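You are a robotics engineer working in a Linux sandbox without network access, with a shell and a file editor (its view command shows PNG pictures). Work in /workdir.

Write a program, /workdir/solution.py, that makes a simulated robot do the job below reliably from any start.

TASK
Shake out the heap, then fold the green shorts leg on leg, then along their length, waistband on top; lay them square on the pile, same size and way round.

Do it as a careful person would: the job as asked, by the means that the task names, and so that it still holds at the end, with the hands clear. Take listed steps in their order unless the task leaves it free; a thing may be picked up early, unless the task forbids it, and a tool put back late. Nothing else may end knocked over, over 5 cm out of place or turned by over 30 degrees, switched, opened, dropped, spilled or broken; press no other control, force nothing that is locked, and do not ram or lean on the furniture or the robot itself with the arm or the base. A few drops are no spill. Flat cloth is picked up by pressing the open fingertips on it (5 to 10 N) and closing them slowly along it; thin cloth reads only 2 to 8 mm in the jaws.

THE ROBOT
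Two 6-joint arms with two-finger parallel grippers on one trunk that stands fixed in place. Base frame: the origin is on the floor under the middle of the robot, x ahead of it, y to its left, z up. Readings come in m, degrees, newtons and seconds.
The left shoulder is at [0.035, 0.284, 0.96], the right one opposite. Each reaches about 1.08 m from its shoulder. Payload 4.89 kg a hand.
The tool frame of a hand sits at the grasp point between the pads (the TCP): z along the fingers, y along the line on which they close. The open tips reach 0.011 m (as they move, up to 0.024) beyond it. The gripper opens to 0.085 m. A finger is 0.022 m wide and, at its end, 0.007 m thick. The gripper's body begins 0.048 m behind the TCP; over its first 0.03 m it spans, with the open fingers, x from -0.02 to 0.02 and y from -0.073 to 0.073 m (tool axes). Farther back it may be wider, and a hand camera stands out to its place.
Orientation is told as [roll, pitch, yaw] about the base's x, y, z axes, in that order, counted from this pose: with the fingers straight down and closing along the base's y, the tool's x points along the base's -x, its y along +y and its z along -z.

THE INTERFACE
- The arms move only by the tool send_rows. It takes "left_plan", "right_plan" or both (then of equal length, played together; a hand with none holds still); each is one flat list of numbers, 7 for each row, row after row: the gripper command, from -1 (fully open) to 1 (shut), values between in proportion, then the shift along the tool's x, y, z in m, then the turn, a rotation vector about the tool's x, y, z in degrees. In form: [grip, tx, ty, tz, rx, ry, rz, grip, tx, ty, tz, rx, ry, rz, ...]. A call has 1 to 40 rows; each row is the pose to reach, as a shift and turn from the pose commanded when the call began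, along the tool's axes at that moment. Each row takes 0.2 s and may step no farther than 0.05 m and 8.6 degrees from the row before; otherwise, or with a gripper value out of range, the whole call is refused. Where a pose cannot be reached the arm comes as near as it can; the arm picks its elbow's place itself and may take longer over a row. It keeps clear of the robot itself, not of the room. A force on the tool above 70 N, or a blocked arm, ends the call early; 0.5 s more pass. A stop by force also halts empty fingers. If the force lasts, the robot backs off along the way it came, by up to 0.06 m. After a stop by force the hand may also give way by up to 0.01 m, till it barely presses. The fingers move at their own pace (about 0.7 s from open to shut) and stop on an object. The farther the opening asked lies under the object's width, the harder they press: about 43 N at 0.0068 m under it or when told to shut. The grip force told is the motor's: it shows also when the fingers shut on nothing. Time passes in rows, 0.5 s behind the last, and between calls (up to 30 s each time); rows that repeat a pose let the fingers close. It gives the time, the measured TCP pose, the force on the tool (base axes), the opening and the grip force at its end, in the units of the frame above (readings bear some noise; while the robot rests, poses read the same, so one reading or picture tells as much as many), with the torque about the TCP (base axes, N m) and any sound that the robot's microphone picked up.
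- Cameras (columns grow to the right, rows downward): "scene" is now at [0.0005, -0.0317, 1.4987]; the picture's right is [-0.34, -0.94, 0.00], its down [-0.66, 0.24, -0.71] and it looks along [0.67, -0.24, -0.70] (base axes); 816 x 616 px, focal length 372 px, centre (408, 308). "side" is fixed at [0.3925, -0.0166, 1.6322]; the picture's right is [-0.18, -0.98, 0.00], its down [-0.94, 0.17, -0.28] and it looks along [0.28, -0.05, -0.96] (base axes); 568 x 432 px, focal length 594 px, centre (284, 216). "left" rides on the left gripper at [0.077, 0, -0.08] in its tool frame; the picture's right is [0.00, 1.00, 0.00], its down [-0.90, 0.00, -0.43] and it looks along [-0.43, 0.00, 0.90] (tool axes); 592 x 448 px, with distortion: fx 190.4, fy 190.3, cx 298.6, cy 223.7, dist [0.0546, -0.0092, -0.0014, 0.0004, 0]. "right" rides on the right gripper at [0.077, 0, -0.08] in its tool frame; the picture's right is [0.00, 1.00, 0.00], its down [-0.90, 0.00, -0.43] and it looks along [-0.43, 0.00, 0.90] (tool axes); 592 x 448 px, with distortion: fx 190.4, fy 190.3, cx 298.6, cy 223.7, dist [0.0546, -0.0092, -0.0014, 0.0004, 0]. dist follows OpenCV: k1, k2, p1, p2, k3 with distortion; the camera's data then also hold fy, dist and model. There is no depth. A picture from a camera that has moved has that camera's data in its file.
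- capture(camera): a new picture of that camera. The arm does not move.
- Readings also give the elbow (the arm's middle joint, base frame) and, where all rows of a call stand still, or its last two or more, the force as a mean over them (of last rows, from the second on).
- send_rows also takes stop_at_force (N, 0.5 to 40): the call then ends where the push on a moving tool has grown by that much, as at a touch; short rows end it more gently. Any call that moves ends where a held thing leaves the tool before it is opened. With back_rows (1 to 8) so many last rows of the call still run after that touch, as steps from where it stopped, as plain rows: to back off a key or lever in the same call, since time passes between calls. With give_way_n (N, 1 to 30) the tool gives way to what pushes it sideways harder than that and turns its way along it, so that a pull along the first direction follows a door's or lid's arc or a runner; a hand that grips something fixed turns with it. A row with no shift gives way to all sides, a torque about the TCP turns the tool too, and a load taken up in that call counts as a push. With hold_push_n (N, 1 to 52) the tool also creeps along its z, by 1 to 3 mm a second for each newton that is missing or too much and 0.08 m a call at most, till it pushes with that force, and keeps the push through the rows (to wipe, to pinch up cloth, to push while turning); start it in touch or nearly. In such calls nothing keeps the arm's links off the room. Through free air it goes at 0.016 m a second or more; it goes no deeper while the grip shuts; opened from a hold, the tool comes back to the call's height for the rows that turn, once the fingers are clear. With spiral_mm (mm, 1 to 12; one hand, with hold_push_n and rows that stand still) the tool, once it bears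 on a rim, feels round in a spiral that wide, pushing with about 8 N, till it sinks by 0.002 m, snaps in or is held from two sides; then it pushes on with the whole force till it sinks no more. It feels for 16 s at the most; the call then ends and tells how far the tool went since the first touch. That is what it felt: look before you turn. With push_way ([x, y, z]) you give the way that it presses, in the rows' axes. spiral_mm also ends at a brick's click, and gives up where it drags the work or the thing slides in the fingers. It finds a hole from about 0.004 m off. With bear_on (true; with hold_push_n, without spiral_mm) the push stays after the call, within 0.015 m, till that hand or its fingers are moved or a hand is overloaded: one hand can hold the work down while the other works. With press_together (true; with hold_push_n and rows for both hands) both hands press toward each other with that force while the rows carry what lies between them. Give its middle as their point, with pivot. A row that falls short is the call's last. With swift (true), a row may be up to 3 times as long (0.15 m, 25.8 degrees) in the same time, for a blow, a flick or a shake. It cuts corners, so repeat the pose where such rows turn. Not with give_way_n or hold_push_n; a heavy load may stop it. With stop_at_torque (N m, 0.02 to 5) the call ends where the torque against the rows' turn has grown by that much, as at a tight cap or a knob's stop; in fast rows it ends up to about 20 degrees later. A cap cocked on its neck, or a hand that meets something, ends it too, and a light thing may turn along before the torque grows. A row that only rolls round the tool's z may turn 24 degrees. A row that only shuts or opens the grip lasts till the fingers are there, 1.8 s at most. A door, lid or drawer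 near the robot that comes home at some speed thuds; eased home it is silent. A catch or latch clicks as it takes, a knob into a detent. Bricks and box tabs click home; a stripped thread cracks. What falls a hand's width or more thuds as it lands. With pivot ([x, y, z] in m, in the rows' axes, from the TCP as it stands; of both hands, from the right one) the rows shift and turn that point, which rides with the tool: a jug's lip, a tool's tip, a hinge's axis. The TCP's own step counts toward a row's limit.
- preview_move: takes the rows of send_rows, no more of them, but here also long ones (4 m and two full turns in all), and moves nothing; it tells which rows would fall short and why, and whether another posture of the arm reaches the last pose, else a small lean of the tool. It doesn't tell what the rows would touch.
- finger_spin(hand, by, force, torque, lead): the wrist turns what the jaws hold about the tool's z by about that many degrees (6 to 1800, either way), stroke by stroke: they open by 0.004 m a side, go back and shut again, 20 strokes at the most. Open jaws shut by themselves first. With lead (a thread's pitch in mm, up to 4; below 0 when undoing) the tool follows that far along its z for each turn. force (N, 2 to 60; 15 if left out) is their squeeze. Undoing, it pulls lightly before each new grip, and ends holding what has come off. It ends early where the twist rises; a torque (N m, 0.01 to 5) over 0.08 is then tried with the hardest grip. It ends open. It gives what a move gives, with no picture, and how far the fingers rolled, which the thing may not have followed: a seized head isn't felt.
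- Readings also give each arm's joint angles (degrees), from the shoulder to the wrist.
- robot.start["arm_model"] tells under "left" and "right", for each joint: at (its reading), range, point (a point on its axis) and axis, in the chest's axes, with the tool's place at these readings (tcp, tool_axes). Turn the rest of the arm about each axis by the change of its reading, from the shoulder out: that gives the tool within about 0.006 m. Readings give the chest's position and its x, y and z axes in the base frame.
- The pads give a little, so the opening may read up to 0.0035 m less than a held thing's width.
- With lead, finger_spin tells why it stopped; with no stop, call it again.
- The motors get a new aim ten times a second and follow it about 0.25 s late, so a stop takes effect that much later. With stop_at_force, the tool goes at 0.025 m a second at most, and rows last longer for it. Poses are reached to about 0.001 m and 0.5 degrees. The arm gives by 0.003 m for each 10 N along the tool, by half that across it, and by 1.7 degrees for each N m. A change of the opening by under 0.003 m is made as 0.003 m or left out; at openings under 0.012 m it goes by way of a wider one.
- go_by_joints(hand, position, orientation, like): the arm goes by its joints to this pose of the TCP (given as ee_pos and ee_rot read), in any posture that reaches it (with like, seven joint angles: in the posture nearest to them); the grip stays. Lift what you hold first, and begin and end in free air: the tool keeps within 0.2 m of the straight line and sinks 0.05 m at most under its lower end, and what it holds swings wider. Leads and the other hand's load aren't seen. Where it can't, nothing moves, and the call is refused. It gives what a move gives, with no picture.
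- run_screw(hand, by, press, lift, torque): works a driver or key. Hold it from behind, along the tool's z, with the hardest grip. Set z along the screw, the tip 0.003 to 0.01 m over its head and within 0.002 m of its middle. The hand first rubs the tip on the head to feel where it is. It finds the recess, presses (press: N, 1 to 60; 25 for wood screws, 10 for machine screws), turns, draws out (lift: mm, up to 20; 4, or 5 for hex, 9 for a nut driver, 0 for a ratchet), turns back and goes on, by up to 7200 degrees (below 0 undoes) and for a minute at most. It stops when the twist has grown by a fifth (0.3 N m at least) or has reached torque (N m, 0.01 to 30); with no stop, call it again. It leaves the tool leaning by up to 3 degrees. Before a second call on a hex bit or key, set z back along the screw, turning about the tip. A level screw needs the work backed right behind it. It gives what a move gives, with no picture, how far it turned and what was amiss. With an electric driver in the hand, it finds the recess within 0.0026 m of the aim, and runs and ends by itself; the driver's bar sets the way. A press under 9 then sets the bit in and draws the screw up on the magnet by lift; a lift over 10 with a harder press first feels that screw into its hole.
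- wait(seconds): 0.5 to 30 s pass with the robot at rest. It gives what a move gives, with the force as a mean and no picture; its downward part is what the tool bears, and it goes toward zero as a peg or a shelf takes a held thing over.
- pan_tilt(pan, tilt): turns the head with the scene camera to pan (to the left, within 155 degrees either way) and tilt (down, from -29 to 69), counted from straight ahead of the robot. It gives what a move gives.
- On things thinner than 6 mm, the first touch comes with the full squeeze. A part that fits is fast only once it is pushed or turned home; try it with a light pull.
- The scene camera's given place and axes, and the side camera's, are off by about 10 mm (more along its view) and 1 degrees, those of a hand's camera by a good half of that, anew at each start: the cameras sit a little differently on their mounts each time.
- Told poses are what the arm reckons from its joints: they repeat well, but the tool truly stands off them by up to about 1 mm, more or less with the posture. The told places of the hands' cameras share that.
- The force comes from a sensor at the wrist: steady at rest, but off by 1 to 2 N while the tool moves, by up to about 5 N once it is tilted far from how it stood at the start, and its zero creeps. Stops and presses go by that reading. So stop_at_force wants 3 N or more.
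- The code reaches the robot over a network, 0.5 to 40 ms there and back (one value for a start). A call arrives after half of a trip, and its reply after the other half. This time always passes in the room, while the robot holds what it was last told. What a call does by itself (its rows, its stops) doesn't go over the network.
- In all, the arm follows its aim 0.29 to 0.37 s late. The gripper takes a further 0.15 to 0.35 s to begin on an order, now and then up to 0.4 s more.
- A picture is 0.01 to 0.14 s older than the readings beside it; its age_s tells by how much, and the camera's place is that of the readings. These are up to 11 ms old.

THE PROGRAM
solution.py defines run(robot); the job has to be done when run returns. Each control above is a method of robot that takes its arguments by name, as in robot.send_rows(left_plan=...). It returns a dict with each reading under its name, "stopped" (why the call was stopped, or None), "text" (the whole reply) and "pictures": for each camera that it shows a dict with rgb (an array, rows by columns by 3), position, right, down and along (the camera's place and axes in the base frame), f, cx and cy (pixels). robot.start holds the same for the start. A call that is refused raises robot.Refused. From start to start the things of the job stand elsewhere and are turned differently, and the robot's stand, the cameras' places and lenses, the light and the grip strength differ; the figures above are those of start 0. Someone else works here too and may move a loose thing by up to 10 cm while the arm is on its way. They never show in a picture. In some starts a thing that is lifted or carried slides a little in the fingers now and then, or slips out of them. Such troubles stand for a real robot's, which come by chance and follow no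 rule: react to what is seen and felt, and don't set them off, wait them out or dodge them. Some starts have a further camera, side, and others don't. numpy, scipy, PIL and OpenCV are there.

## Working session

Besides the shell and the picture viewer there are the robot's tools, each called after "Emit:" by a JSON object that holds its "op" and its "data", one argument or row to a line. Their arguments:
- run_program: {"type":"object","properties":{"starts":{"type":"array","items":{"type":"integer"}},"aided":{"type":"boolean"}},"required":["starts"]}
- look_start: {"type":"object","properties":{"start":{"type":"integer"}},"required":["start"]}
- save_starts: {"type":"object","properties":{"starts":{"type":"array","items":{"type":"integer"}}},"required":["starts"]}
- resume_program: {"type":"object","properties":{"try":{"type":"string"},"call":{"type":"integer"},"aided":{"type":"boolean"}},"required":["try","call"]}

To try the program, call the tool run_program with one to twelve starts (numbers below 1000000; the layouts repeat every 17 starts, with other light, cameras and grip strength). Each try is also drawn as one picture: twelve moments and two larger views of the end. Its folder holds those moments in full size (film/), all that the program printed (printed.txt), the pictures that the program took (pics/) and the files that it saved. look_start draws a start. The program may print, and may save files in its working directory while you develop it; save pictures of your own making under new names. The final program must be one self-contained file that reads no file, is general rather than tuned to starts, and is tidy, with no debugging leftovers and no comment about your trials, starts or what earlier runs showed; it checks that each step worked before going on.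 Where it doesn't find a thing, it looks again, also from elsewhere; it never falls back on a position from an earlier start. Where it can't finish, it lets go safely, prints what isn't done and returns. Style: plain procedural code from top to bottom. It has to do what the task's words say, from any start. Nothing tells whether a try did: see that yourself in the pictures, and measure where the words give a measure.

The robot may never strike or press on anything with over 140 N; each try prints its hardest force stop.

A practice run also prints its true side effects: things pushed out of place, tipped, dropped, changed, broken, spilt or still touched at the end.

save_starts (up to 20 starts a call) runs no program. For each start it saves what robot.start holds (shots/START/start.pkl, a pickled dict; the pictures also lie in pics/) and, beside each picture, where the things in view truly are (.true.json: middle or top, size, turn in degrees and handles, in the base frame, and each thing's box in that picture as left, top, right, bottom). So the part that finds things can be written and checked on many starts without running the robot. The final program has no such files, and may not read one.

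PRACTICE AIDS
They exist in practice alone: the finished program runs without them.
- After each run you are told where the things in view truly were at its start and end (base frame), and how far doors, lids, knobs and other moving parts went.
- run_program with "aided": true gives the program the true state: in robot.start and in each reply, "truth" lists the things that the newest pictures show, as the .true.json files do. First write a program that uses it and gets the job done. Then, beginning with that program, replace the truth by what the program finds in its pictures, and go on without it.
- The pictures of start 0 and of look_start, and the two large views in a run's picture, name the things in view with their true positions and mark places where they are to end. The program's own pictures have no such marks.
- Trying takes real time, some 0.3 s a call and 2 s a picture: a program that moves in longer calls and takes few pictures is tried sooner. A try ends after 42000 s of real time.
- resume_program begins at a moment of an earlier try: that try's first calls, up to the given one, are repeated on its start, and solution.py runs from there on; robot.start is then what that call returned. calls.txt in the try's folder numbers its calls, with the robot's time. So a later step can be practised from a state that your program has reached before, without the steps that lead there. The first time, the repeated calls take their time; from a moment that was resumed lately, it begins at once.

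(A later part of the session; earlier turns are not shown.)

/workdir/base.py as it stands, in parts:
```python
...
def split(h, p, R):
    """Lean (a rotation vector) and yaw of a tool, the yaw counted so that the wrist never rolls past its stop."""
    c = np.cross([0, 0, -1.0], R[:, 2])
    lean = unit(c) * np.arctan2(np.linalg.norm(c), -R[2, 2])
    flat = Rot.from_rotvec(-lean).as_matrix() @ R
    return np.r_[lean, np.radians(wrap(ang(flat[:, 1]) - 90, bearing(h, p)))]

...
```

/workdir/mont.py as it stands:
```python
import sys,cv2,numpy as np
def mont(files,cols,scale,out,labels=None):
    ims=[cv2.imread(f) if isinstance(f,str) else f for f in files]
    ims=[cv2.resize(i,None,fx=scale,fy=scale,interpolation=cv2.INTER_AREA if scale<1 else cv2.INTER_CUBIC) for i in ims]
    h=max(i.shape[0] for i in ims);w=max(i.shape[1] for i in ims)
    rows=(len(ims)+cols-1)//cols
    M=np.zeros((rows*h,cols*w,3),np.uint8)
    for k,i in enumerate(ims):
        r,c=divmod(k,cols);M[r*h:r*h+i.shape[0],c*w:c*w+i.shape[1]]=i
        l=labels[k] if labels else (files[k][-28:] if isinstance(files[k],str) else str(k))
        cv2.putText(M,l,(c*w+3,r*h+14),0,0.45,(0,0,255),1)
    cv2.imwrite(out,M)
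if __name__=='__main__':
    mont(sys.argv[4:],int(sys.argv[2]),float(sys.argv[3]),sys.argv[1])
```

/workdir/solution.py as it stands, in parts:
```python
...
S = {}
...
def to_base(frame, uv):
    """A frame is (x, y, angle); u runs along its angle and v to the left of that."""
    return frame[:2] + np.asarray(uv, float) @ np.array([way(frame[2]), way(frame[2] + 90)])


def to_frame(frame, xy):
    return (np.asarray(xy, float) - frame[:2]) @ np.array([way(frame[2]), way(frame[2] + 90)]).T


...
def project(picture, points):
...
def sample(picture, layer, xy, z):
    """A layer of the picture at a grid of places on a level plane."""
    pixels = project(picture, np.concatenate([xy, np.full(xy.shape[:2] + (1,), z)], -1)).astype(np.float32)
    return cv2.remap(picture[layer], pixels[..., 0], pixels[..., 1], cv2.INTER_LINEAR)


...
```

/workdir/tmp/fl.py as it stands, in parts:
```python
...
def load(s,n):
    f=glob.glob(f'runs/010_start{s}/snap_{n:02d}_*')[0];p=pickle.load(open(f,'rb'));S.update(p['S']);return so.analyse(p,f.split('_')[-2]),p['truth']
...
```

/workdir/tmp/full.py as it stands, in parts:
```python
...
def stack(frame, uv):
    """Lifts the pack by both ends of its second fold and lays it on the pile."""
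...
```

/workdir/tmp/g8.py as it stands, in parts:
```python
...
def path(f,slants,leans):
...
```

Emit:
{"op": "run_program", "data": {
  "starts": [0,1,2,3,4,5,7,10,12,13,14,16],
  "aided": true
}}

```text
start 0: the program ran to its end; ended at 238 s after 110 calls; force stops 0; side effects: none; picture: runs/016_start0/film.png
truly, at the start (base frame, m): green hiking shorts middle [0.713, -0.07, 0.773], its own corners (two of the hem, then the upper outer ends) [[0.668, -0.052, 0.741], [0.653, -0.168, 0.741], [0.758, -0.201, 0.745], [0.809, -0.059, 0.743]], the middle of its top edge [0.721, -0.149, 0.741], 19% lying open
truly, at the end (base frame, m): green hiking shorts middle [0.644, 0.654, 0.784], its own corners (two of the hem, then the upper outer ends) [[0.67, 0.465, 0.787], [0.655, 0.653, 0.782], [0.794, 0.827, 0.749], [0.735, 0.545, 0.801]], the middle of its top edge [0.767, 0.701, 0.814], 39% lying open; folded green shorts middle [0.635, 0.564, 0.773], turned -88.0 degrees; folded green shorts middle [0.627, 0.563, 0.757], turned -90.0 degrees; pile board middle [0.639, 0.569, 0.744], turned -89.0 degrees

start 1: the program ran to its end; ended at 230 s after 116 calls; force stops 0; side effects: none; picture: runs/016_start1/film.png
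truly, at the start (base frame, m): green hiking shorts middle [0.767, 0.003, 0.773], its own corners (two of the hem, then the upper outer ends) [[0.72, 0.015, 0.741], [0.721, -0.102, 0.741], [0.829, -0.121, 0.745], [0.861, 0.027, 0.743]], the middle of its top edge [0.785, -0.074, 0.741], 19% lying open; folded green shorts middle [0.671, 0.523, 0.773], turned -104.0 degrees; folded green shorts middle [0.671, 0.534, 0.757], turned -107.0 degrees; pile board middle [0.676, 0.528, 0.744], turned -105.0 degrees
truly, at the end (base frame, m): green hiking shorts middle [0.666, 0.571, 0.794], its own corners (two of the hem, then the upper outer ends) [[0.694, 0.476, 0.794], [0.721, 0.442, 0.796], [0.808, 0.482, 0.787], [0.751, 0.547, 0.798]], the middle of its top edge [0.836, 0.601, 0.809], 28% lying open; folded green shorts middle [0.672, 0.526, 0.773], turned -104.0 degrees; folded green shorts middle [0.671, 0.537, 0.757], turned -107.0 degrees; pile board middle [0.677, 0.53, 0.744], turned -105.0 degrees

start 2: the program ran to its end; ended at 126 s after 56 calls; force stops 0; side effects: shorts board was pushed out of place; hire shorts is still touched; picture: runs/016_start2/film.png
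truly, at the start (base frame, m): green hiking shorts middle [0.792, -0.047, 0.773], its own corners (two of the hem, then the upper outer ends) [[0.751, -0.021, 0.741], [0.713, -0.132, 0.741], [0.809, -0.185, 0.745], [0.888, -0.057, 0.743]], the middle of its top edge [0.783, -0.127, 0.741], 19% lying open; folded green shorts middle [0.751, 0.352, 0.773], turned -97.0 degrees; folded green shorts middle [0.744, 0.359, 0.757], turned -99.0 degrees; pile board middle [0.755, 0.357, 0.744], turned -98.0 degrees
truly, at the end (base frame, m): green hiking shorts middle [0.481, 0.318, 0.48], its own corners (two of the hem, then the upper outer ends) [[0.513, 0.359, 0.843], [0.558, 0.299, 0.206], [0.476, 0.29, 0.23], [0.448, 0.411, 0.424]], the middle of its top edge [0.402, 0.249, 0.358], 10% lying open; folded green shorts middle [0.777, 0.553, 0.773], turned -97.0 degrees; pile board middle [0.782, 0.558, 0.744], turned -98.0 degrees; folded green shorts middle [0.771, 0.56, 0.757], turned -99.0 degrees
Not done: the spread shorts are not seen

start 3: the program ran to its end; ended at 269 s after 128 calls; force stops 0; side effects: none; picture: runs/016_start3/film.png
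truly, at the start (base frame, m): green hiking shorts middle [0.692, -0.054, 0.773], its own corners (two of the hem, then the upper outer ends) [[0.652, -0.026, 0.741], [0.611, -0.136, 0.741], [0.705, -0.192, 0.745], [0.788, -0.066, 0.743]], the middle of its top edge [0.681, -0.133, 0.741], 19% lying open; folded green shorts middle [0.663, 0.394, 0.773], turned -78.0 degrees; folded green shorts middle [0.657, 0.399, 0.757], turned -80.0 degrees; pile board middle [0.665, 0.4, 0.744], turned -79.0 degrees
truly, at the end (base frame, m): green hiking shorts middle [0.635, 0.42, 0.792], its own corners (two of the hem, then the upper outer ends) [[0.74, 0.28, 0.797], [0.756, 0.319, 0.795], [0.79, 0.413, 0.786], [0.76, 0.398, 0.83]], the middle of its top edge [0.76, 0.554, 0.808], 31% lying open; folded green shorts middle [0.664, 0.389, 0.773], turned -78.0 degrees; folded green shorts middle [0.659, 0.395, 0.757], turned -81.0 degrees; pile board middle [0.667, 0.395, 0.744], turned -79.0 degrees

start 4: the program ran to its end; ended at 233 s after 110 calls; force stops 0; side effects: none; picture: runs/016_start4/film.png
truly, at the start (base frame, m): green hiking shorts middle [0.499, -0.086, 0.773], its own corners (two of the hem, then the upper outer ends) [[0.451, -0.086, 0.741], [0.48, -0.2, 0.741], [0.589, -0.192, 0.745], [0.585, -0.041, 0.743]], the middle of its top edge [0.536, -0.157, 0.741], 19% lying open
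truly, at the end (base frame, m): green hiking shorts middle [0.523, 0.597, 0.796], its own corners (two of the hem, then the upper outer ends) [[0.466, 0.494, 0.782], [0.577, 0.62, 0.783], [0.638, 0.548, 0.782], [0.646, 0.507, 0.808]], the middle of its top edge [0.684, 0.652, 0.787], 29% lying open; folded green shorts middle [0.497, 0.527, 0.773], turned -108.0 degrees; folded green shorts middle [0.5, 0.54, 0.757], turned -110.0 degrees; pile board middle [0.503, 0.531, 0.744], turned -109.0 degrees

start 5: the program ran to its end; ended at 168 s after 76 calls; force stops 0; side effects: hire shorts is still touched; picture: runs/016_start5/film.png
truly, at the start (base frame, m): green hiking shorts middle [0.671, -0.013, 0.773], its own corners (two of the hem, then the upper outer ends) [[0.623, -0.005, 0.741], [0.632, -0.122, 0.741], [0.741, -0.133, 0.745], [0.763, 0.016, 0.743]], the middle of its top edge [0.694, -0.089, 0.741], 19% lying open; folded green shorts middle [0.648, 0.513, 0.773], turned -87.0 degrees; folded green shorts middle [0.64, 0.512, 0.757], turned -89.0 degrees; pile board middle [0.651, 0.518, 0.744], turned -88.0 degrees
truly, at the end (base frame, m): green hiking shorts middle [0.516, -0.102, 1.041], its own corners (two of the hem, then the upper outer ends) [[0.498, -0.238, 0.741], [0.461, -0.174, 0.902], [0.525, -0.1, 1.34], [0.47, -0.007, 1.025]], the middle of its top edge [0.518, -0.02, 1.2], 11% lying open
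Not done: the left hand has no cloth

start 7: the program ran to its end; ended at 280 s after 129 calls; force stops 0; side effects: none; picture: runs/016_start7/film.png
truly, at the start (base frame, m): green hiking shorts middle [0.694, 0.039, 0.773], its own corners (two of the hem, then the upper outer ends) [[0.646, 0.038, 0.741], [0.679, -0.075, 0.741], [0.788, -0.062, 0.745], [0.778, 0.088, 0.743]], the middle of its top edge [0.733, -0.03, 0.741], 19% lying open; folded green shorts middle [0.672, 0.459, 0.773], turned -71.0 degrees; folded green shorts middle [0.66, 0.469, 0.757], turned -74.0 degrees; pile board middle [0.674, 0.466, 0.744], turned -72.0 degrees
truly, at the end (base frame, m): green hiking shorts middle [0.645, 0.484, 0.794], its own corners (two of the hem, then the upper outer ends) [[0.716, 0.396, 0.783], [0.791, 0.412, 0.788], [0.803, 0.499, 0.789], [0.748, 0.525, 0.795]], the middle of its top edge [0.738, 0.642, 0.809], 28% lying open; folded green shorts middle [0.675, 0.446, 0.773], turned -70.0 degrees; folded green shorts middle [0.662, 0.456, 0.757], turned -73.0 degrees; pile board middle [0.676, 0.452, 0.744], turned -72.0 degrees

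start 10: the program ran to its end; ended at 276 s after 129 calls; force stops 0; side effects: none; picture: runs/016_start10/film.png
truly, at the start (base frame, m): green hiking shorts middle [0.449, -0.303, 0.773], its own corners (two of the hem, then the upper outer ends) [[0.41, -0.275, 0.741], [0.367, -0.385, 0.741], [0.461, -0.442, 0.745], [0.545, -0.316, 0.743]], the middle of its top edge [0.438, -0.382, 0.741], 19% lying open; folded green shorts middle [0.414, 0.241, 0.773], turned -78.0 degrees; pile board middle [0.416, 0.247, 0.744], turned -79.0 degrees; folded green shorts middle [0.409, 0.246, 0.757], turned -81.0 degrees
truly, at the end (base frame, m): green hiking shorts middle [0.398, 0.275, 0.795], its own corners (two of the hem, then the upper outer ends) [[0.433, 0.202, 0.782], [0.473, 0.119, 0.787], [0.567, 0.228, 0.795], [0.536, 0.318, 0.817]], the middle of its top edge [0.552, 0.403, 0.794], 30% lying open; folded green shorts middle [0.414, 0.243, 0.773], turned -79.0 degrees; folded green shorts middle [0.408, 0.248, 0.757], turned -82.0 degrees; pile board middle [0.417, 0.249, 0.744], turned -80.0 degrees

start 12: the program ran to its end; ended at 216 s after 99 calls; force stops 1, the hardest at 95 N; side effects: shorts board was pushed out of place; shorts pile is still touched; picture: runs/016_start12/film.png
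truly, at the start (base frame, m): green hiking shorts middle [0.569, -0.062, 0.773], its own corners (two of the hem, then the upper outer ends) [[0.544, -0.021, 0.741], [0.462, -0.105, 0.741], [0.526, -0.194, 0.745], [0.652, -0.111, 0.743]], the middle of its top edge [0.528, -0.13, 0.741], 18% lying open
truly, at the end (base frame, m): green hiking shorts middle [0.713, -0.193, 0.747], its own corners (two of the hem, then the upper outer ends) [[0.553, -0.428, 0.736], [0.631, -0.192, 0.763], [0.889, -0.159, 0.765], [0.939, -0.145, 0.741]], the middle of its top edge [0.911, -0.025, 0.762], 47% lying open; folded green shorts middle [0.911, 0.251, 0.772], turned -118.0 degrees; folded green shorts middle [0.91, 0.263, 0.757], turned -121.0 degrees; pile board middle [0.934, 0.281, 0.744], turned -119.0 degrees
Not done: stopped in row 1 (left hand): the force on the tool passed its limit at 95 N (the readings are from after the stop); the commanded pose is now the measured one

start 13: the program ran to its end; ended at 191 s after 89 calls; force stops 0; side effects: shorts board was pushed out of place; picture: runs/016_start13/film.png
truly, at the start (base frame, m): green hiking shorts middle [0.573, 0.204, 0.773], its own corners (two of the hem, then the upper outer ends) [[0.525, 0.194, 0.741], [0.578, 0.089, 0.741], [0.684, 0.121, 0.745], [0.646, 0.267, 0.743]], the middle of its top edge [0.624, 0.143, 0.741], 19% lying open; folded green shorts middle [0.489, 0.74, 0.773], turned -98.0 degrees; folded green shorts middle [0.483, 0.748, 0.757], turned -101.0 degrees; pile board middle [0.493, 0.744, 0.744], turned -99.0 degrees
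truly, at the end (base frame, m): green hiking shorts middle [0.585, 0.121, 0.753], its own corners (two of the hem, then the upper outer ends) [[0.371, 0.017, 0.761], [0.369, -0.02, 0.742], [0.817, 0.099, 0.744], [0.794, 0.164, 0.767]], the middle of its top edge [0.765, 0.244, 0.756], 35% lying open; folded green shorts middle [0.595, 0.357, 0.773], turned -95.0 degrees; folded green shorts middle [0.588, 0.363, 0.757], turned -98.0 degrees; pile board middle [0.599, 0.361, 0.744], turned -97.0 degrees
Not done: the legs do not lie on each other

start 14: the program ran to its end; ended at 117 s after 54 calls; force stops 0; side effects: shorts board was pushed out of place; hire shorts is still touched; picture: runs/016_start14/film.png
truly, at the start (base frame, m): green hiking shorts middle [0.802, 0.126, 0.773], its own corners (two of the hem, then the upper outer ends) [[0.757, 0.144, 0.741], [0.743, 0.027, 0.741], [0.849, -0.004, 0.745], [0.898, 0.138, 0.743]], the middle of its top edge [0.811, 0.047, 0.741], 19% lying open; folded green shorts middle [0.793, 0.517, 0.773], turned -81.0 degrees; folded green shorts middle [0.787, 0.52, 0.757], turned -84.0 degrees; pile board middle [0.796, 0.523, 0.744], turned -82.0 degrees
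truly, at the end (base frame, m): green hiking shorts middle [0.528, -0.124, 0.438], its own corners (two of the hem, then the upper outer ends) [[0.542, -0.149, 0.153], [0.547, -0.103, 0.835], [0.541, -0.155, 0.388], [0.513, -0.182, 0.191]], the middle of its top edge [0.455, -0.206, 0.291], 11% lying open
Not done: the spread shorts are not seen

start 16: the program ran to its end; ended at 114 s after 54 calls; force stops 0; side effects: shorts board was pushed out of place; hire shorts is still touched; picture: runs/016_start16/film.png
truly, at the start (base frame, m): green hiking shorts middle [0.781, 0.09, 0.773], its own corners (two of the hem, then the upper outer ends) [[0.741, 0.118, 0.741], [0.699, 0.008, 0.741], [0.793, -0.049, 0.745], [0.877, 0.077, 0.743]], the middle of its top edge [0.77, 0.011, 0.741], 19% lying open; folded green shorts middle [0.754, 0.522, 0.773], turned -98.0 degrees; folded green shorts middle [0.749, 0.53, 0.757], turned -100.0 degrees; pile board middle [0.759, 0.526, 0.744], turned -99.0 degrees
truly, at the end (base frame, m): green hiking shorts middle [0.542, -0.112, 0.446], its own corners (two of the hem, then the upper outer ends) [[0.562, -0.139, 0.152], [0.527, -0.125, 0.86], [0.575, -0.229, 0.402], [0.578, -0.024, 0.194]], the middle of its top edge [0.569, -0.134, 0.306], 10% lying open
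Not done: the spread shorts are not seen
```

```bash
cd /workdir; cat pl.py sn.py; python pl.py 016 0 1 3 4 | cut -c1-190
```

```text
import sys,re
# pl.py run starts : one line of events per start
for s in sys.argv[2].split(','):
    out=[];L=open(f'runs/{sys.argv[1]}_start{s}/log.txt').read().split('\n')
    for i,l in enumerate(L):
        m=re.match(r'\[(.*)\] real (\d+) t ([\d.]+).*?w ([\d.-]+).*w ([\d.-]+)',l)
        if m:
            t=m[1];o=re.search(r'open ([\d.]+)',L[i+1])
            if t in('at','shaken','released') or t.startswith(('survey','touched','edge','gaps')):continue
            if t=='pinched': t='P(%.0f,%.0f)'%(float(m[4])*1e3,float(m[5])*1e3)
            if t.startswith('close'): t=t[:10]
            if t.startswith('see'): t='\n   %s t%.0f #%s %s'%(t,float(m[3]),n,o[1] if o else '')
            out.append(t.replace('the tool','').replace('  ',' ')[:70]);real=m[2]
        elif l.startswith('    snap'): n=l.split()[1]
    print('==',s,'real',real,'; '.join(out))
import sys,glob,pickle,cv2,numpy as np
from mont import mont
# sn.py cols scale run start:n,n,n ...
cols,scale,run=int(sys.argv[1]),float(sys.argv[2]),sys.argv[3]
ims=[];lab=[]
for a in sys.argv[4:]:
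    s,ns=a.split(':')
    for n in ns.split(','):
        f=glob.glob(f'runs/{run}_start{s}/snap_{int(n):02d}_*.pkl')[0]
        p=pickle.load(open(f,'rb'));im=p['rgb'][...,::-1].copy()
        if im.shape[1]>700: im=cv2.resize(im,(592,448),interpolation=cv2.INTER_AREA)
        ims.append(im);lab.append(s+' '+f.split('snap_')[1][:-4])
mont(ims,cols,scale,'tmp/a.png',lab)
== 0 real 6806 layout 0 variant t; stop stopped in row 2 (left hand): the force on changed by as much as ; pile [0.485 0.709 2.124] 0.0058; pile [0.485 0.727 2.087] 0.0071; camera shift [-0.
  see heap t29 #7 0.19; P(7,85); hang 0.675; P(6,5); hang 0.625; P(3,5); stop stopped in row 3 (right hand): the force on changed by as much as; stretched 0.561 2.0; spread; 
  see spread t106 #14 0.62; waist 0.98 error [0.016 0.01 ]; corners [[0.0, 0.01], [0.004, -0.001]]; P(5,6); stop stopped in row 1 (right hand): the force on changed by as much as; stretched 
  see flat 0.217 t147 #17 0.9; corners [[0.013, 0.0], [0.007, 0.01]]; fold plan [-0.013, 0.014, 0.035, 0.035]; P(4,5); folded; 
  see half [0.933 0.087 6.298] [0.196 0.265 0.29 ] 0.116 t171 #22 0.5; stacking cost 0.18; pile [0.488 0.72 1.931] 0.0058; pushed [ 0.006 -0.18 ]; pile [0.494 0.536 2.491] 0.0057; 
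  see half [0.934 0.083 5.559] [0.195 0.267 0.292] 0.117 t192 #26 0.5; P(7,8); stretched 0.221 0.7; pack up; over pile; on pile; 
  see stacked [-0.005 -0.309] [0.292 0.12 ] t224 #32 0.39; pushed [-0.008 0.183]; 
  see stacked [-0.002 -0.306] [0.3  0.117] t238 #34 0.39; end
```

```bash
cd /workdir; sed -i "s/t.startswith(('survey','touched','edge','gaps'))/t.startswith(('survey','touched','edge','gaps','stop stopped in row','pile ','camera','places','fold plan','stacking'))/" pl.py; python pl.py 016 1,2,3,4,5,7,10,12,13,14,16 | cut -c1-420
```

```text
== 1 real 6770 layout 1 variant ngy; pushed [0.039 0.145]; 
  see heap t40 #8 0.19; P(6,85); hang 0.565; P(5,4); hang 0.630; P(4,4); stretched 0.569 1.2; spread; 
  see spread t110 #15 0.71; waist 0.98 error [0.004 0.003]; corners [[0.002, 0.001], [-0.0, 0.004]]; P(5,3); stretched 0.317 1.2; 
  see flat 0.211 t147 #18 0.92; corners [[-0.001, -0.002], [-0.01, 0.008]]; P(6,3); folded; 
  see half [0.942 0.146 3.225] [0.152 0.232 0.279] 0.092 t173 #23 0.4; pushed [-0.06 -0.223]; 
  see half [0.942 0.145 2.947] [0.153 0.232 0.278] 0.093 t192 #27 0.4; P(8,8); stretched 0.168 0.9; pack up; over pile; on pile; 
  see stacked [-0.003 -0.302] [0.287 0.017] t219 #33 0.28; pushed [0.022 0.083]; 
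  see stacked [-0.046 -0.3 ] [0.286 0.359] t230 #35 0.28; end
== 2 real 4697 layout 2 variant tvy; pushed [0.026 0.198]; 
  see heap t43 #8 0.19; P(6,85); hang 0.670; P(5,6); hang 0.585; P(4,6); stretched 0.567 2.8; spread; 
  see spread t126 #16 0.1; trouble the spread shorts are not seen
== 3 real 7385 layout 3 variant trg; pushed [-0.036 0.197]; 
  see heap t43 #8 0.19; P(5,85); hang 0.680; P(5,6); hang 0.560; P(3,4); stretched 0.529 1.8; spread; 
  see spread t119 #15 0.67; waist 0.99 error [0.013 0.002]; corners [[0.002, 0.005], [0.0, -0.0]]; P(6,4); stretched 0.319 1.7; 
  see flat 0.195 t157 #18 0.82; corners [[-0.002, -0.007], [-0.009, 0.002]]; P(7,4); stretched 0.296 1.2; 
  see flat 0.199 t188 #20 0.83; corners [[-0.001, -0.007], [-0.006, 0.005]]; P(7,6); folded; 
  see half [0.966 0.067 0.  ] [0.185 0.262 0.293] 0.115 t212 #25 0.49; pushed [-0.001 -0.227]; 
  see half [0.966 0.067 0.  ] [0.188 0.263 0.294] 0.117 t232 #29 0.49; P(9,11); stretched 0.210 2.2; pack up; over pile; on pile; 
  see stacked [-0.016 -0.308] [0.275 0.01 ] t260 #35 0.31; pushed [0.038 0.026]; 
  see stacked [-0.018 -0.305] [0.273 0.011] t268 #37 0.31; end
== 4 real 6882 layout 4 variant tn; 
  see heap t32 #7 0.19; P(8,85); hang 0.500; P(6,6); hang 0.590; P(7,4); stretched 0.521 2.9; spread; 
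  see spread t102 #14 0.58; waist 0.94 error [0.008 0.008]; corners [[0.005, 0.0], [0.002, 0.001]]; P(4,4); stretched 0.334 0.2; 
  see flat 0.201 t142 #17 0.83; corners [[-0.003, -0.002], [0.0, -0.008]]; P(6,4); folded; 
  see half [ 0.844 0.134 19.19 ] [0.174 0.237 0.257] 0.103 t167 #22 0; pushed [ 0.149 -0.063]; 
  see half [ 0.843 0.135 19.776] [0.174 0.237 0.258] 0.103 t186 #26 0; P(6,5); stretched 0.188 0.8; pack up; over pile; on pile; 
  see stacked [-0.009 -0.305] [0.291 0.035] t217 #32 0.29; pushed [-0.154 0.059]; 
  see stacked [-0.006 -0.298] [0.289 0.044] t233 #34 0.29; end
== 5 real 6217 layout 5 variant vg; 
  see heap t31 #7 0.19; P(10,85); hang 0.675; P(4,10); hang 0.550; P(2,8); stretched 0.570 2.3; spread; 
  see spread t108 #15 0.49; no waist; P(2,7); stretched 0.569 0.0; spread; 
  see spread t136 #18 0.66; waist 0.98 error [0.01 0.003]; corners [[0.003, 0.007], [-0.002, 0.005]]; P(7,0); P(7,4); stretched 0.325 -1.6; trouble the left hand has no cloth
== 7 real 7407 layout 7 variant tgy; pushed [-0.06  0.191]; 
  see heap t43 #8 0.19; P(8,85); hang 0.590; P(6,6); hang 0.605; P(7,3); stretched 0.568 1.7; spread; 
  see spread t126 #15 0.43; no waist; P(4,3); stretched 0.570 1.6; spread; 
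  see spread t154 #18 0.64; waist 1.00 error [0.003 0.002]; corners [[0.0, -0.001], [0.002, 0.002]]; P(5,4); stretched 0.318 0.7; 
  see flat 0.210 t194 #21 0.89; corners [[-0.006, -0.006], [0.006, 0.013]]; P(5,4); folded; 
  see half [ 0.969 0.098 -1.591] [0.17 0.238 0.261] 0.103 t218 #26 0.; pushed [-0.017 -0.28 ]; 
  see half [ 0.967 0.098 -1.296] [0.17 0.237 0.262] 0.102 t240 #30 0.; P(8,7); stretched 0.181 1.3; pack up; over pile; on pile; 
  see stacked [-0.011 -0.308] [0.274 0.017] t270 #36 0.28; pushed [0.086 0.074]; 
  see stacked [-0.016 -0.302] [0.272 0.026] t280 #38 0.28; end
== 10 real 7629 layout 10 variant tvr; pushed [-0.018 0.098]; 
  see heap t45 #8 0.19; P(85,9); hang 0.300; P(5,7); hang 0.615; P(4,7); stretched 0.569 2.0; spread; 
  see spread t122 #15 0.53; no waist; P(4,3); stretched 0.570 0.8; spread; 
  see spread t151 #18 0.68; waist 0.95 error [0.019 0.015]; corners [[-0.003, 0.013], [-0.002, -0.0]]; P(6,3); stretched 0.321 1.0; 
  see flat 0.214 t190 #21 0.9; corners [[-0.001, 0.004], [-0.005, 0.006]]; P(8,4); folded; 
  see half [ 0.802 -0.054 18.726] [0.163 0.249 0.271] 0.103 t215 #26 ; pushed [ 0.042 -0.238]; 
  see half [ 0.804 -0.055 18.41 ] [0.165 0.249 0.272] 0.103 t235 #30 ; P(4,8); stretched 0.203 1.0; pack up; over pile; on pile; 
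  see stacked [ 0.001 -0.307] [0.307 0.006] t264 #36 0.3; pushed [-0.025 0.143]; 
  see stacked [ 0.001 -0.307] [0.308 0.009] t276 #38 0.3; end
== 12 real 6745 layout 12 variant ry; 
  see heap t30 #7 0.18; P(85,8); hang 0.630; P(2,6); hang 0.625; P(2,8); stretched 0.570 0.8; spread; 
  see spread t101 #14 0.6; no waist; P(2,6); stretched 0.582 0.0; spread; 
  see spread t129 #17 0.68; waist 1.00 error [0.005 0.01 ]; corners [[-0.004, 0.003], [0.007, -0.004]]; P(4,7); stretched 0.314 1.8; 
  see flat 0.224 t167 #20 0.93; corners [[0.011, 0.007], [0.004, 0.002]]; P(5,4); folded; 
  see half [9.0100e-01 1.0000e-02 2.1045e+01] [0.172 0.257 0.275] 0.1; pushed [-0.092 -0.087]; short 2 time: 214.7 left_ee_pos: [0.9807, 0.2476, 0.7984] left_ee_rot:; trouble stopped in row 1 (left hand): the force on passed its limit at
== 13 real 5832 layout 13 variant tvn; 
  see heap t30 #7 0.19; P(7,85); hang 0.610; P(6,6); hang 0.680; P(4,3); stretched 0.570 1.5; spread; 
  see spread t109 #14 0.71; waist 0.98 error [0.012 0.007]; corners [[0.001, 0.001], [-0.002, 0.0]]; P(5,4); stretched 0.300 2.1; 
  see flat 0.210 t144 #17 0.89; corners [[-0.004, 0.0], [-0.008, 0.007]]; P(5,4); folded; 
  see half [ 0.766 0.331 14.312] [0.166 0.237 0.24 ] 0.097 t166 #22 0; pushed [ 0.1  -0.381]; 
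  see half [ 0.759 0.184 -1.863] [0.118 0.215 0.138] 0.076 t191 #27 0; trouble the legs do not lie on each other
== 14 real 4414 layout 14 variant tng; pushed [-0.021 0.148]; 
  see heap t42 #8 0.19; P(7,85); hang 0.605; P(6,5); hang 0.660; P(4,3); stretched 0.570 1.9; spread; 
  see spread t117 #15 0.11; trouble the spread shorts are not seen
== 16 real 4306 layout 16 variant g; pushed [0.021 0.149]; 
  see heap t42 #8 0.19; P(8,85); hang 0.575; P(6,4); hang 0.670; P(6,3); stretched 0.569 1.4; spread; 
  see spread t114 #15 0.1; trouble the spread shorts are not seen
```

```bash
cd /workdir; ls runs/016_start3 | tr '\n' ' '; cat > tv.py <<'E'
import sys,glob,pickle,cv2,numpy as np
sys.path.insert(0,'/workdir')
import solution as so
from mont import mont
# tv.py cols px run start:n,n : rectified top views (pile frame for stacked, else flat frame)
cols,size,run=int(sys.argv[1]),int(sys.argv[2]),sys.argv[3]
ims=[];lab=[]
for a in sys.argv[4:]:
    s,ns=a.split(':')
    for n in ns.split(','):
        pile=n.endswith('p');n=n.rstrip('p')
        f=glob.glob(f'runs/{run}_start{s}/snap_{int(n):02d}_*.pkl')[0]
        p=pickle.load(open(f,'rb'));S=p['S']
        if pile: fr=S['pile'];c=so.MIDDLE;half=.25;z=S['table']+.05
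        else: fr=S['flat'];c=np.array([-.22,0]);half=.36;z=S['table']+.006
        m=np.linspace(half,-half,size)
        xy=so.to_base(fr,np.stack(np.meshgrid(m,m,indexing='ij'),-1)+c)
        im=so.sample(p,'rgb',xy,z)[...,::-1].astype(np.float32)
        g=np.median(im[so.sample(p,'green',xy,z)>.5]) if (so.sample(p,'green',xy,z)>.5).any() else 100
        im=np.clip(im*120/g,0,255).astype(np.uint8).copy()
        px=lambda uv:((half-(np.array(uv)-c))/(2*half)*(size-1))[...,::-1].round().astype(np.int32)
        if pile: cv2.polylines(im,[px(so.PACK)],True,(0,0,255),1)
        t=p.get('truth')
        if t:
            for k,q in enumerate(t['own_corners']+[t['neck']]): cv2.circle(im,tuple(px(so.to_frame(fr,q[:2])).tolist()),3,[(255,0,0),(255,0,0),(0,255,255),(0,255,255),(255,0,255)][k],-1)
        ims.append(im);lab.append(s+' '+f.split('snap_')[1][:-4])
mont(ims,cols,1,'tmp/a.png',lab)
E
python tv.py 3 520 016 0:31p 1:32p 3:34p 4:31p 7:35p 10:35p
```

```text
calls.txt film film.png log.txt pics printed.txt snap_01_left_layout.pkl snap_02_right_layout.pkl snap_03_scene_layout.pkl snap_04_left_touched.pkl snap_05_left_pile.pkl snap_06_left_places.pkl snap_07_left_pushed.pkl snap_08_right_pile.pkl snap_09_scene_shaken.pkl snap_10_right_hang.pkl snap_11_scene_shaken.pkl snap_12_left_hang.pkl snap_13_scene_shaken.pkl snap_14_scene_spread.pkl snap_15_right_released.pkl snap_16_left_released.pkl snap_17_scene_shaken.pkl snap_18_left_released.pkl snap_19_scene_shaken.pkl snap_20_left_released.pkl snap_21_scene_pinched.pkl snap_22_left_pinched.pkl snap_23_right_pinched.pkl snap_24_left_released.pkl snap_25_scene_released.pkl snap_26_left_stacking.pkl snap_27_left_pushed.pkl snap_28_left_pile.pkl snap_29_scene_pile.pkl snap_30_scene_stretched.pkl snap_31_left_stretched.pkl snap_32_scene_pack.pkl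 snap_33_scene_over.pkl snap_34_left_released.pkl snap_35_scene_released.pkl snap_36_left_pushed.pkl snap_37_scene_pushed.pkl solution.py Traceback (most recent call last):
  File "/workdir/tv.py", line 19, in <module>
    g=np.median(im[so.sample(p,'green',xy,z)>.5]) if (so.sample(p,'green',xy,z)>.5).any() else 100
                                                      ~~~~~~~~~^^^^^^^^^^^^^^^^
  File "/workdir/solution.py", line 327, in sample
    return cv2.remap(picture[layer], pixels[..., 0], pixels[..., 1], cv2.INTER_LINEAR)
                     ~~~~~~~^^^^^^^
KeyError: 'green'
```

View /workdir/tmp/a.png

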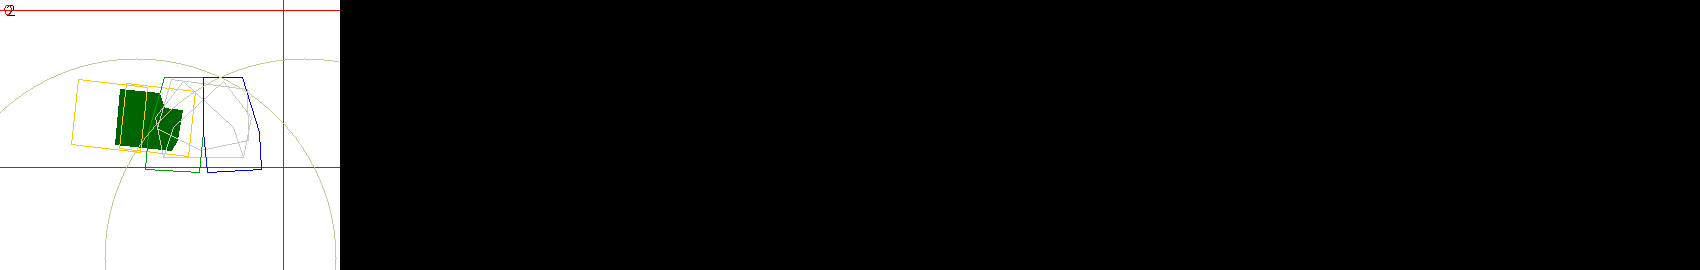

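```bash
cd /workdir; sed -i "s/p=pickle.load(open(f,'rb'));S=p\['S'\]/p=pickle.load(open(f,'rb'));S=p['S'];so.S.update(S);p=so.analyse(p,f.split('_')[3])/" tv.py; python tv.py 3 520 016 0:31p 1:32p 3:34p 4:31p 7:35p 10:35p
```

```text
(no output)
```

View /workdir/tmp/a.png

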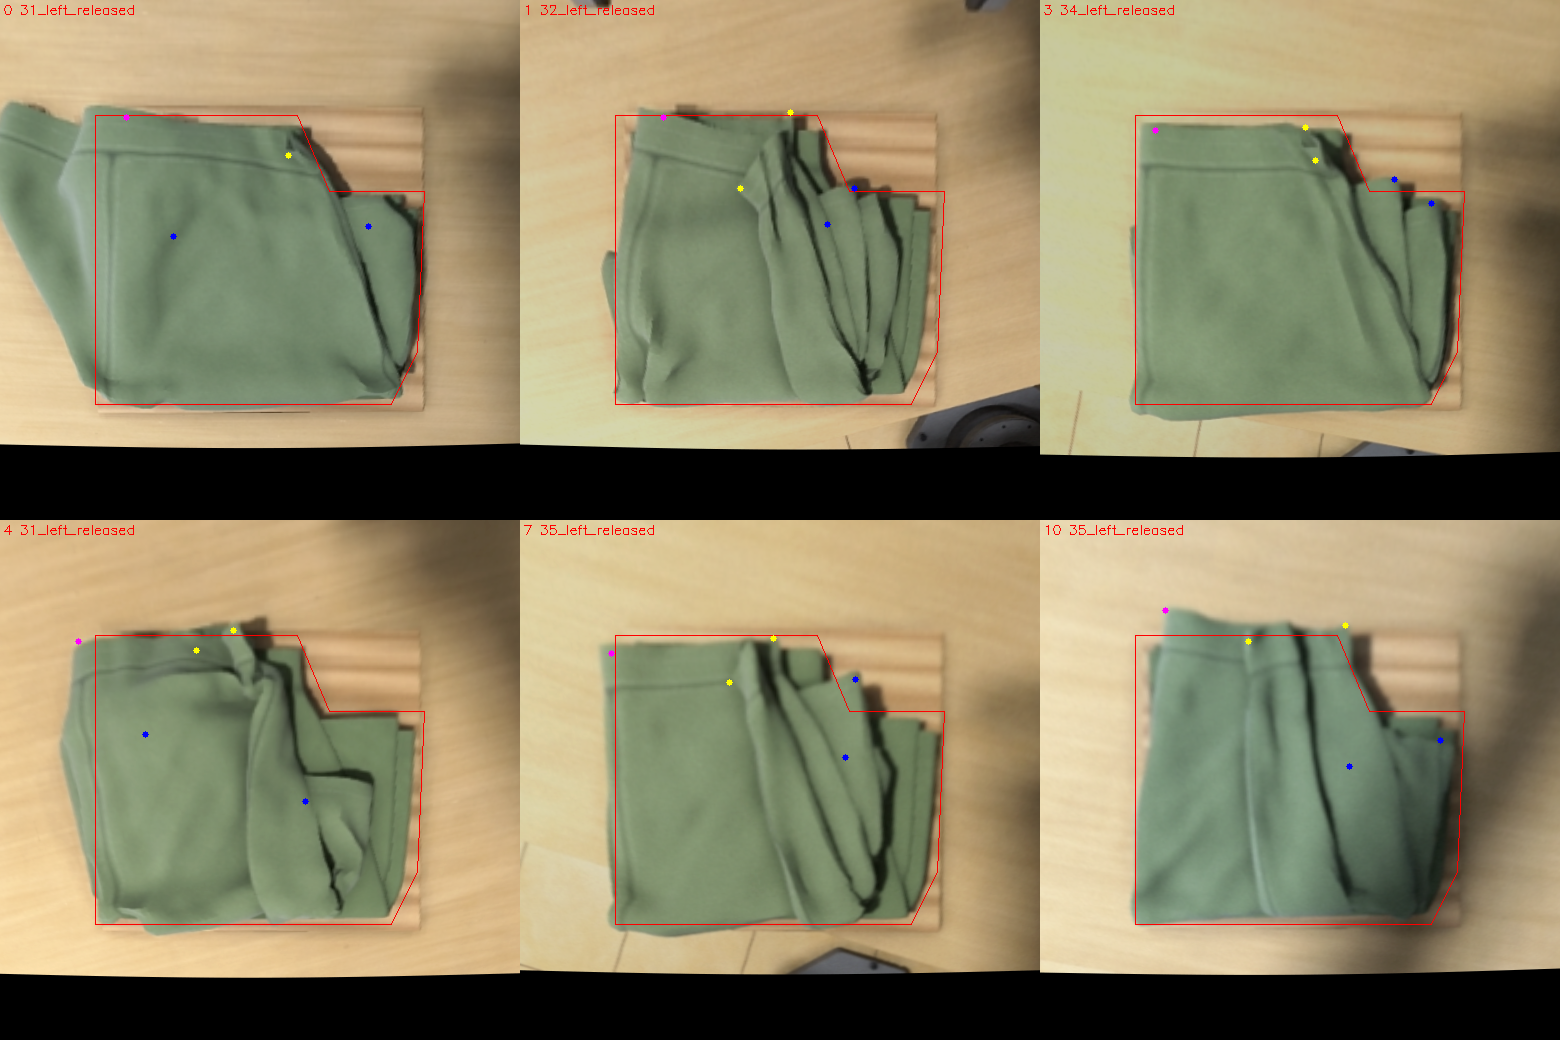

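```bash
cd /workdir; python tv.py 4 400 016 0:17,21 1:18,22 3:20,24 4:17,21 7:21,25 10:21,25 12:20,24 13:17,21
```

```text
(no output)
```

View /workdir/tmp/a.png

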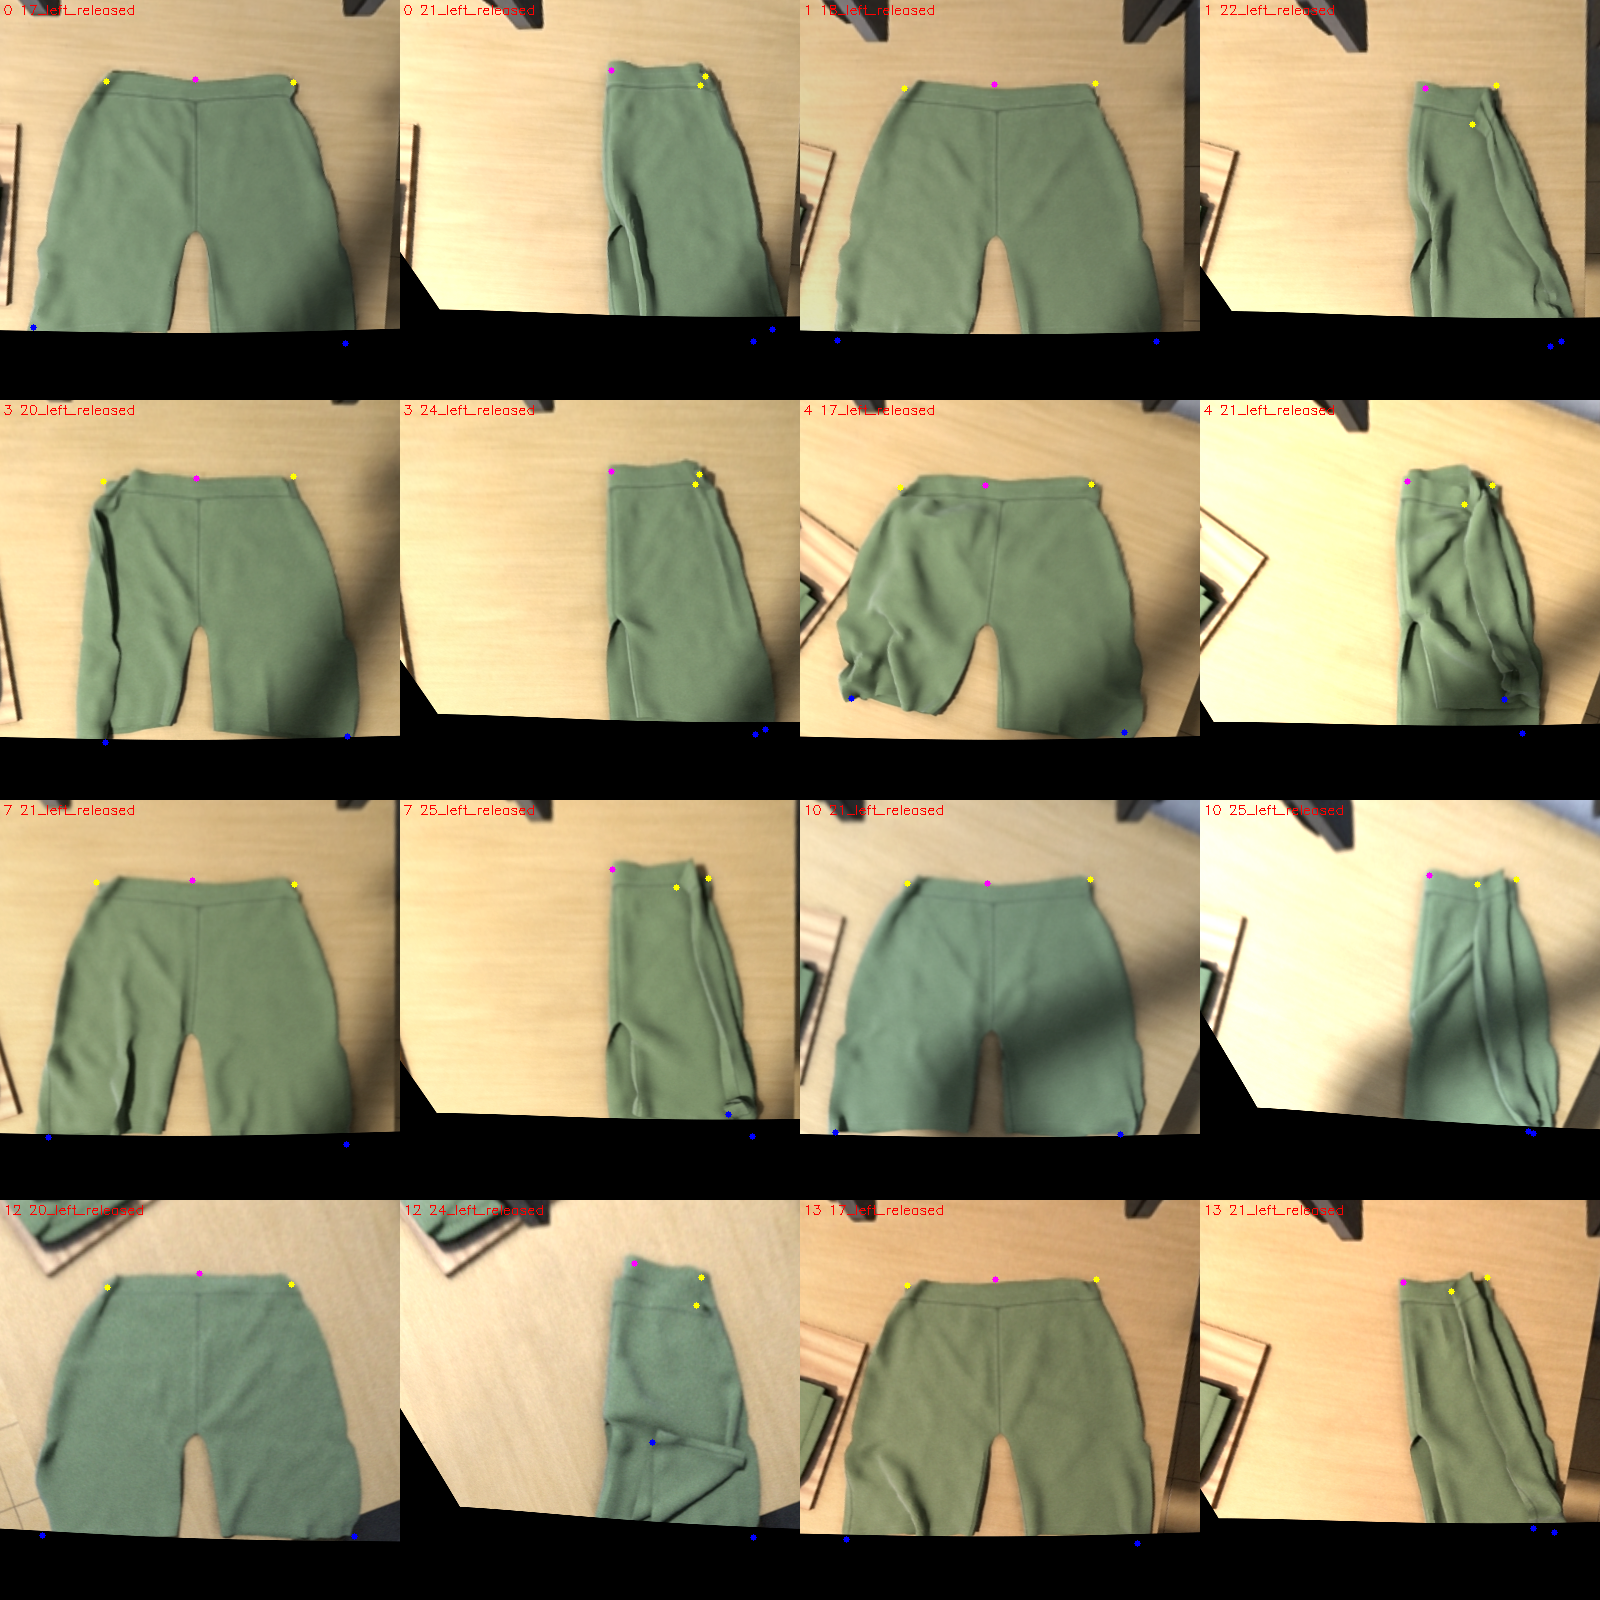

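```bash
cd /workdir; cat > crop.py <<'E'
import sys,glob,pickle,cv2,numpy as np
sys.path.insert(0,'/workdir')
import solution as so
from mont import mont
# crop.py cols px half run start:n,n : scene pictures cropped round the cloth, hand pictures whole
cols,size,half,run=int(sys.argv[1]),int(sys.argv[2]),int(sys.argv[3]),sys.argv[4]
ims=[];lab=[]
for a in sys.argv[5:]:
    s,ns=a.split(':')
    for n in ns.split(','):
        f=glob.glob(f'runs/{run}_start{s}/snap_{int(n):02d}_*.pkl')[0]
        p=pickle.load(open(f,'rb'));im=p['rgb'][...,::-1]
        if 'scene' in f:
            r=p['reading'];c=p['truth']['centre'] if p.get('truth') else (np.array(r['left_ee_pos'])+r['right_ee_pos'])/2
            c=so.project(p,np.array(c[:3]));h=half
        else: c=np.array([296,224]);h=224
        im=cv2.resize(cv2.getRectSubPix(np.ascontiguousarray(im),(2*h,2*h),(float(c[0]),float(c[1]))),(size,size),interpolation=cv2.INTER_CUBIC)
        ims.append(im);lab.append(s+' '+f.split('snap_')[1][:-4])
mont(ims,cols,1,'tmp/a.png',lab)
E
python crop.py 4 440 130 016 0:18,19,20,22 0:27,28,29,30 3:30,31,32,33
```

```text
(no output)
```

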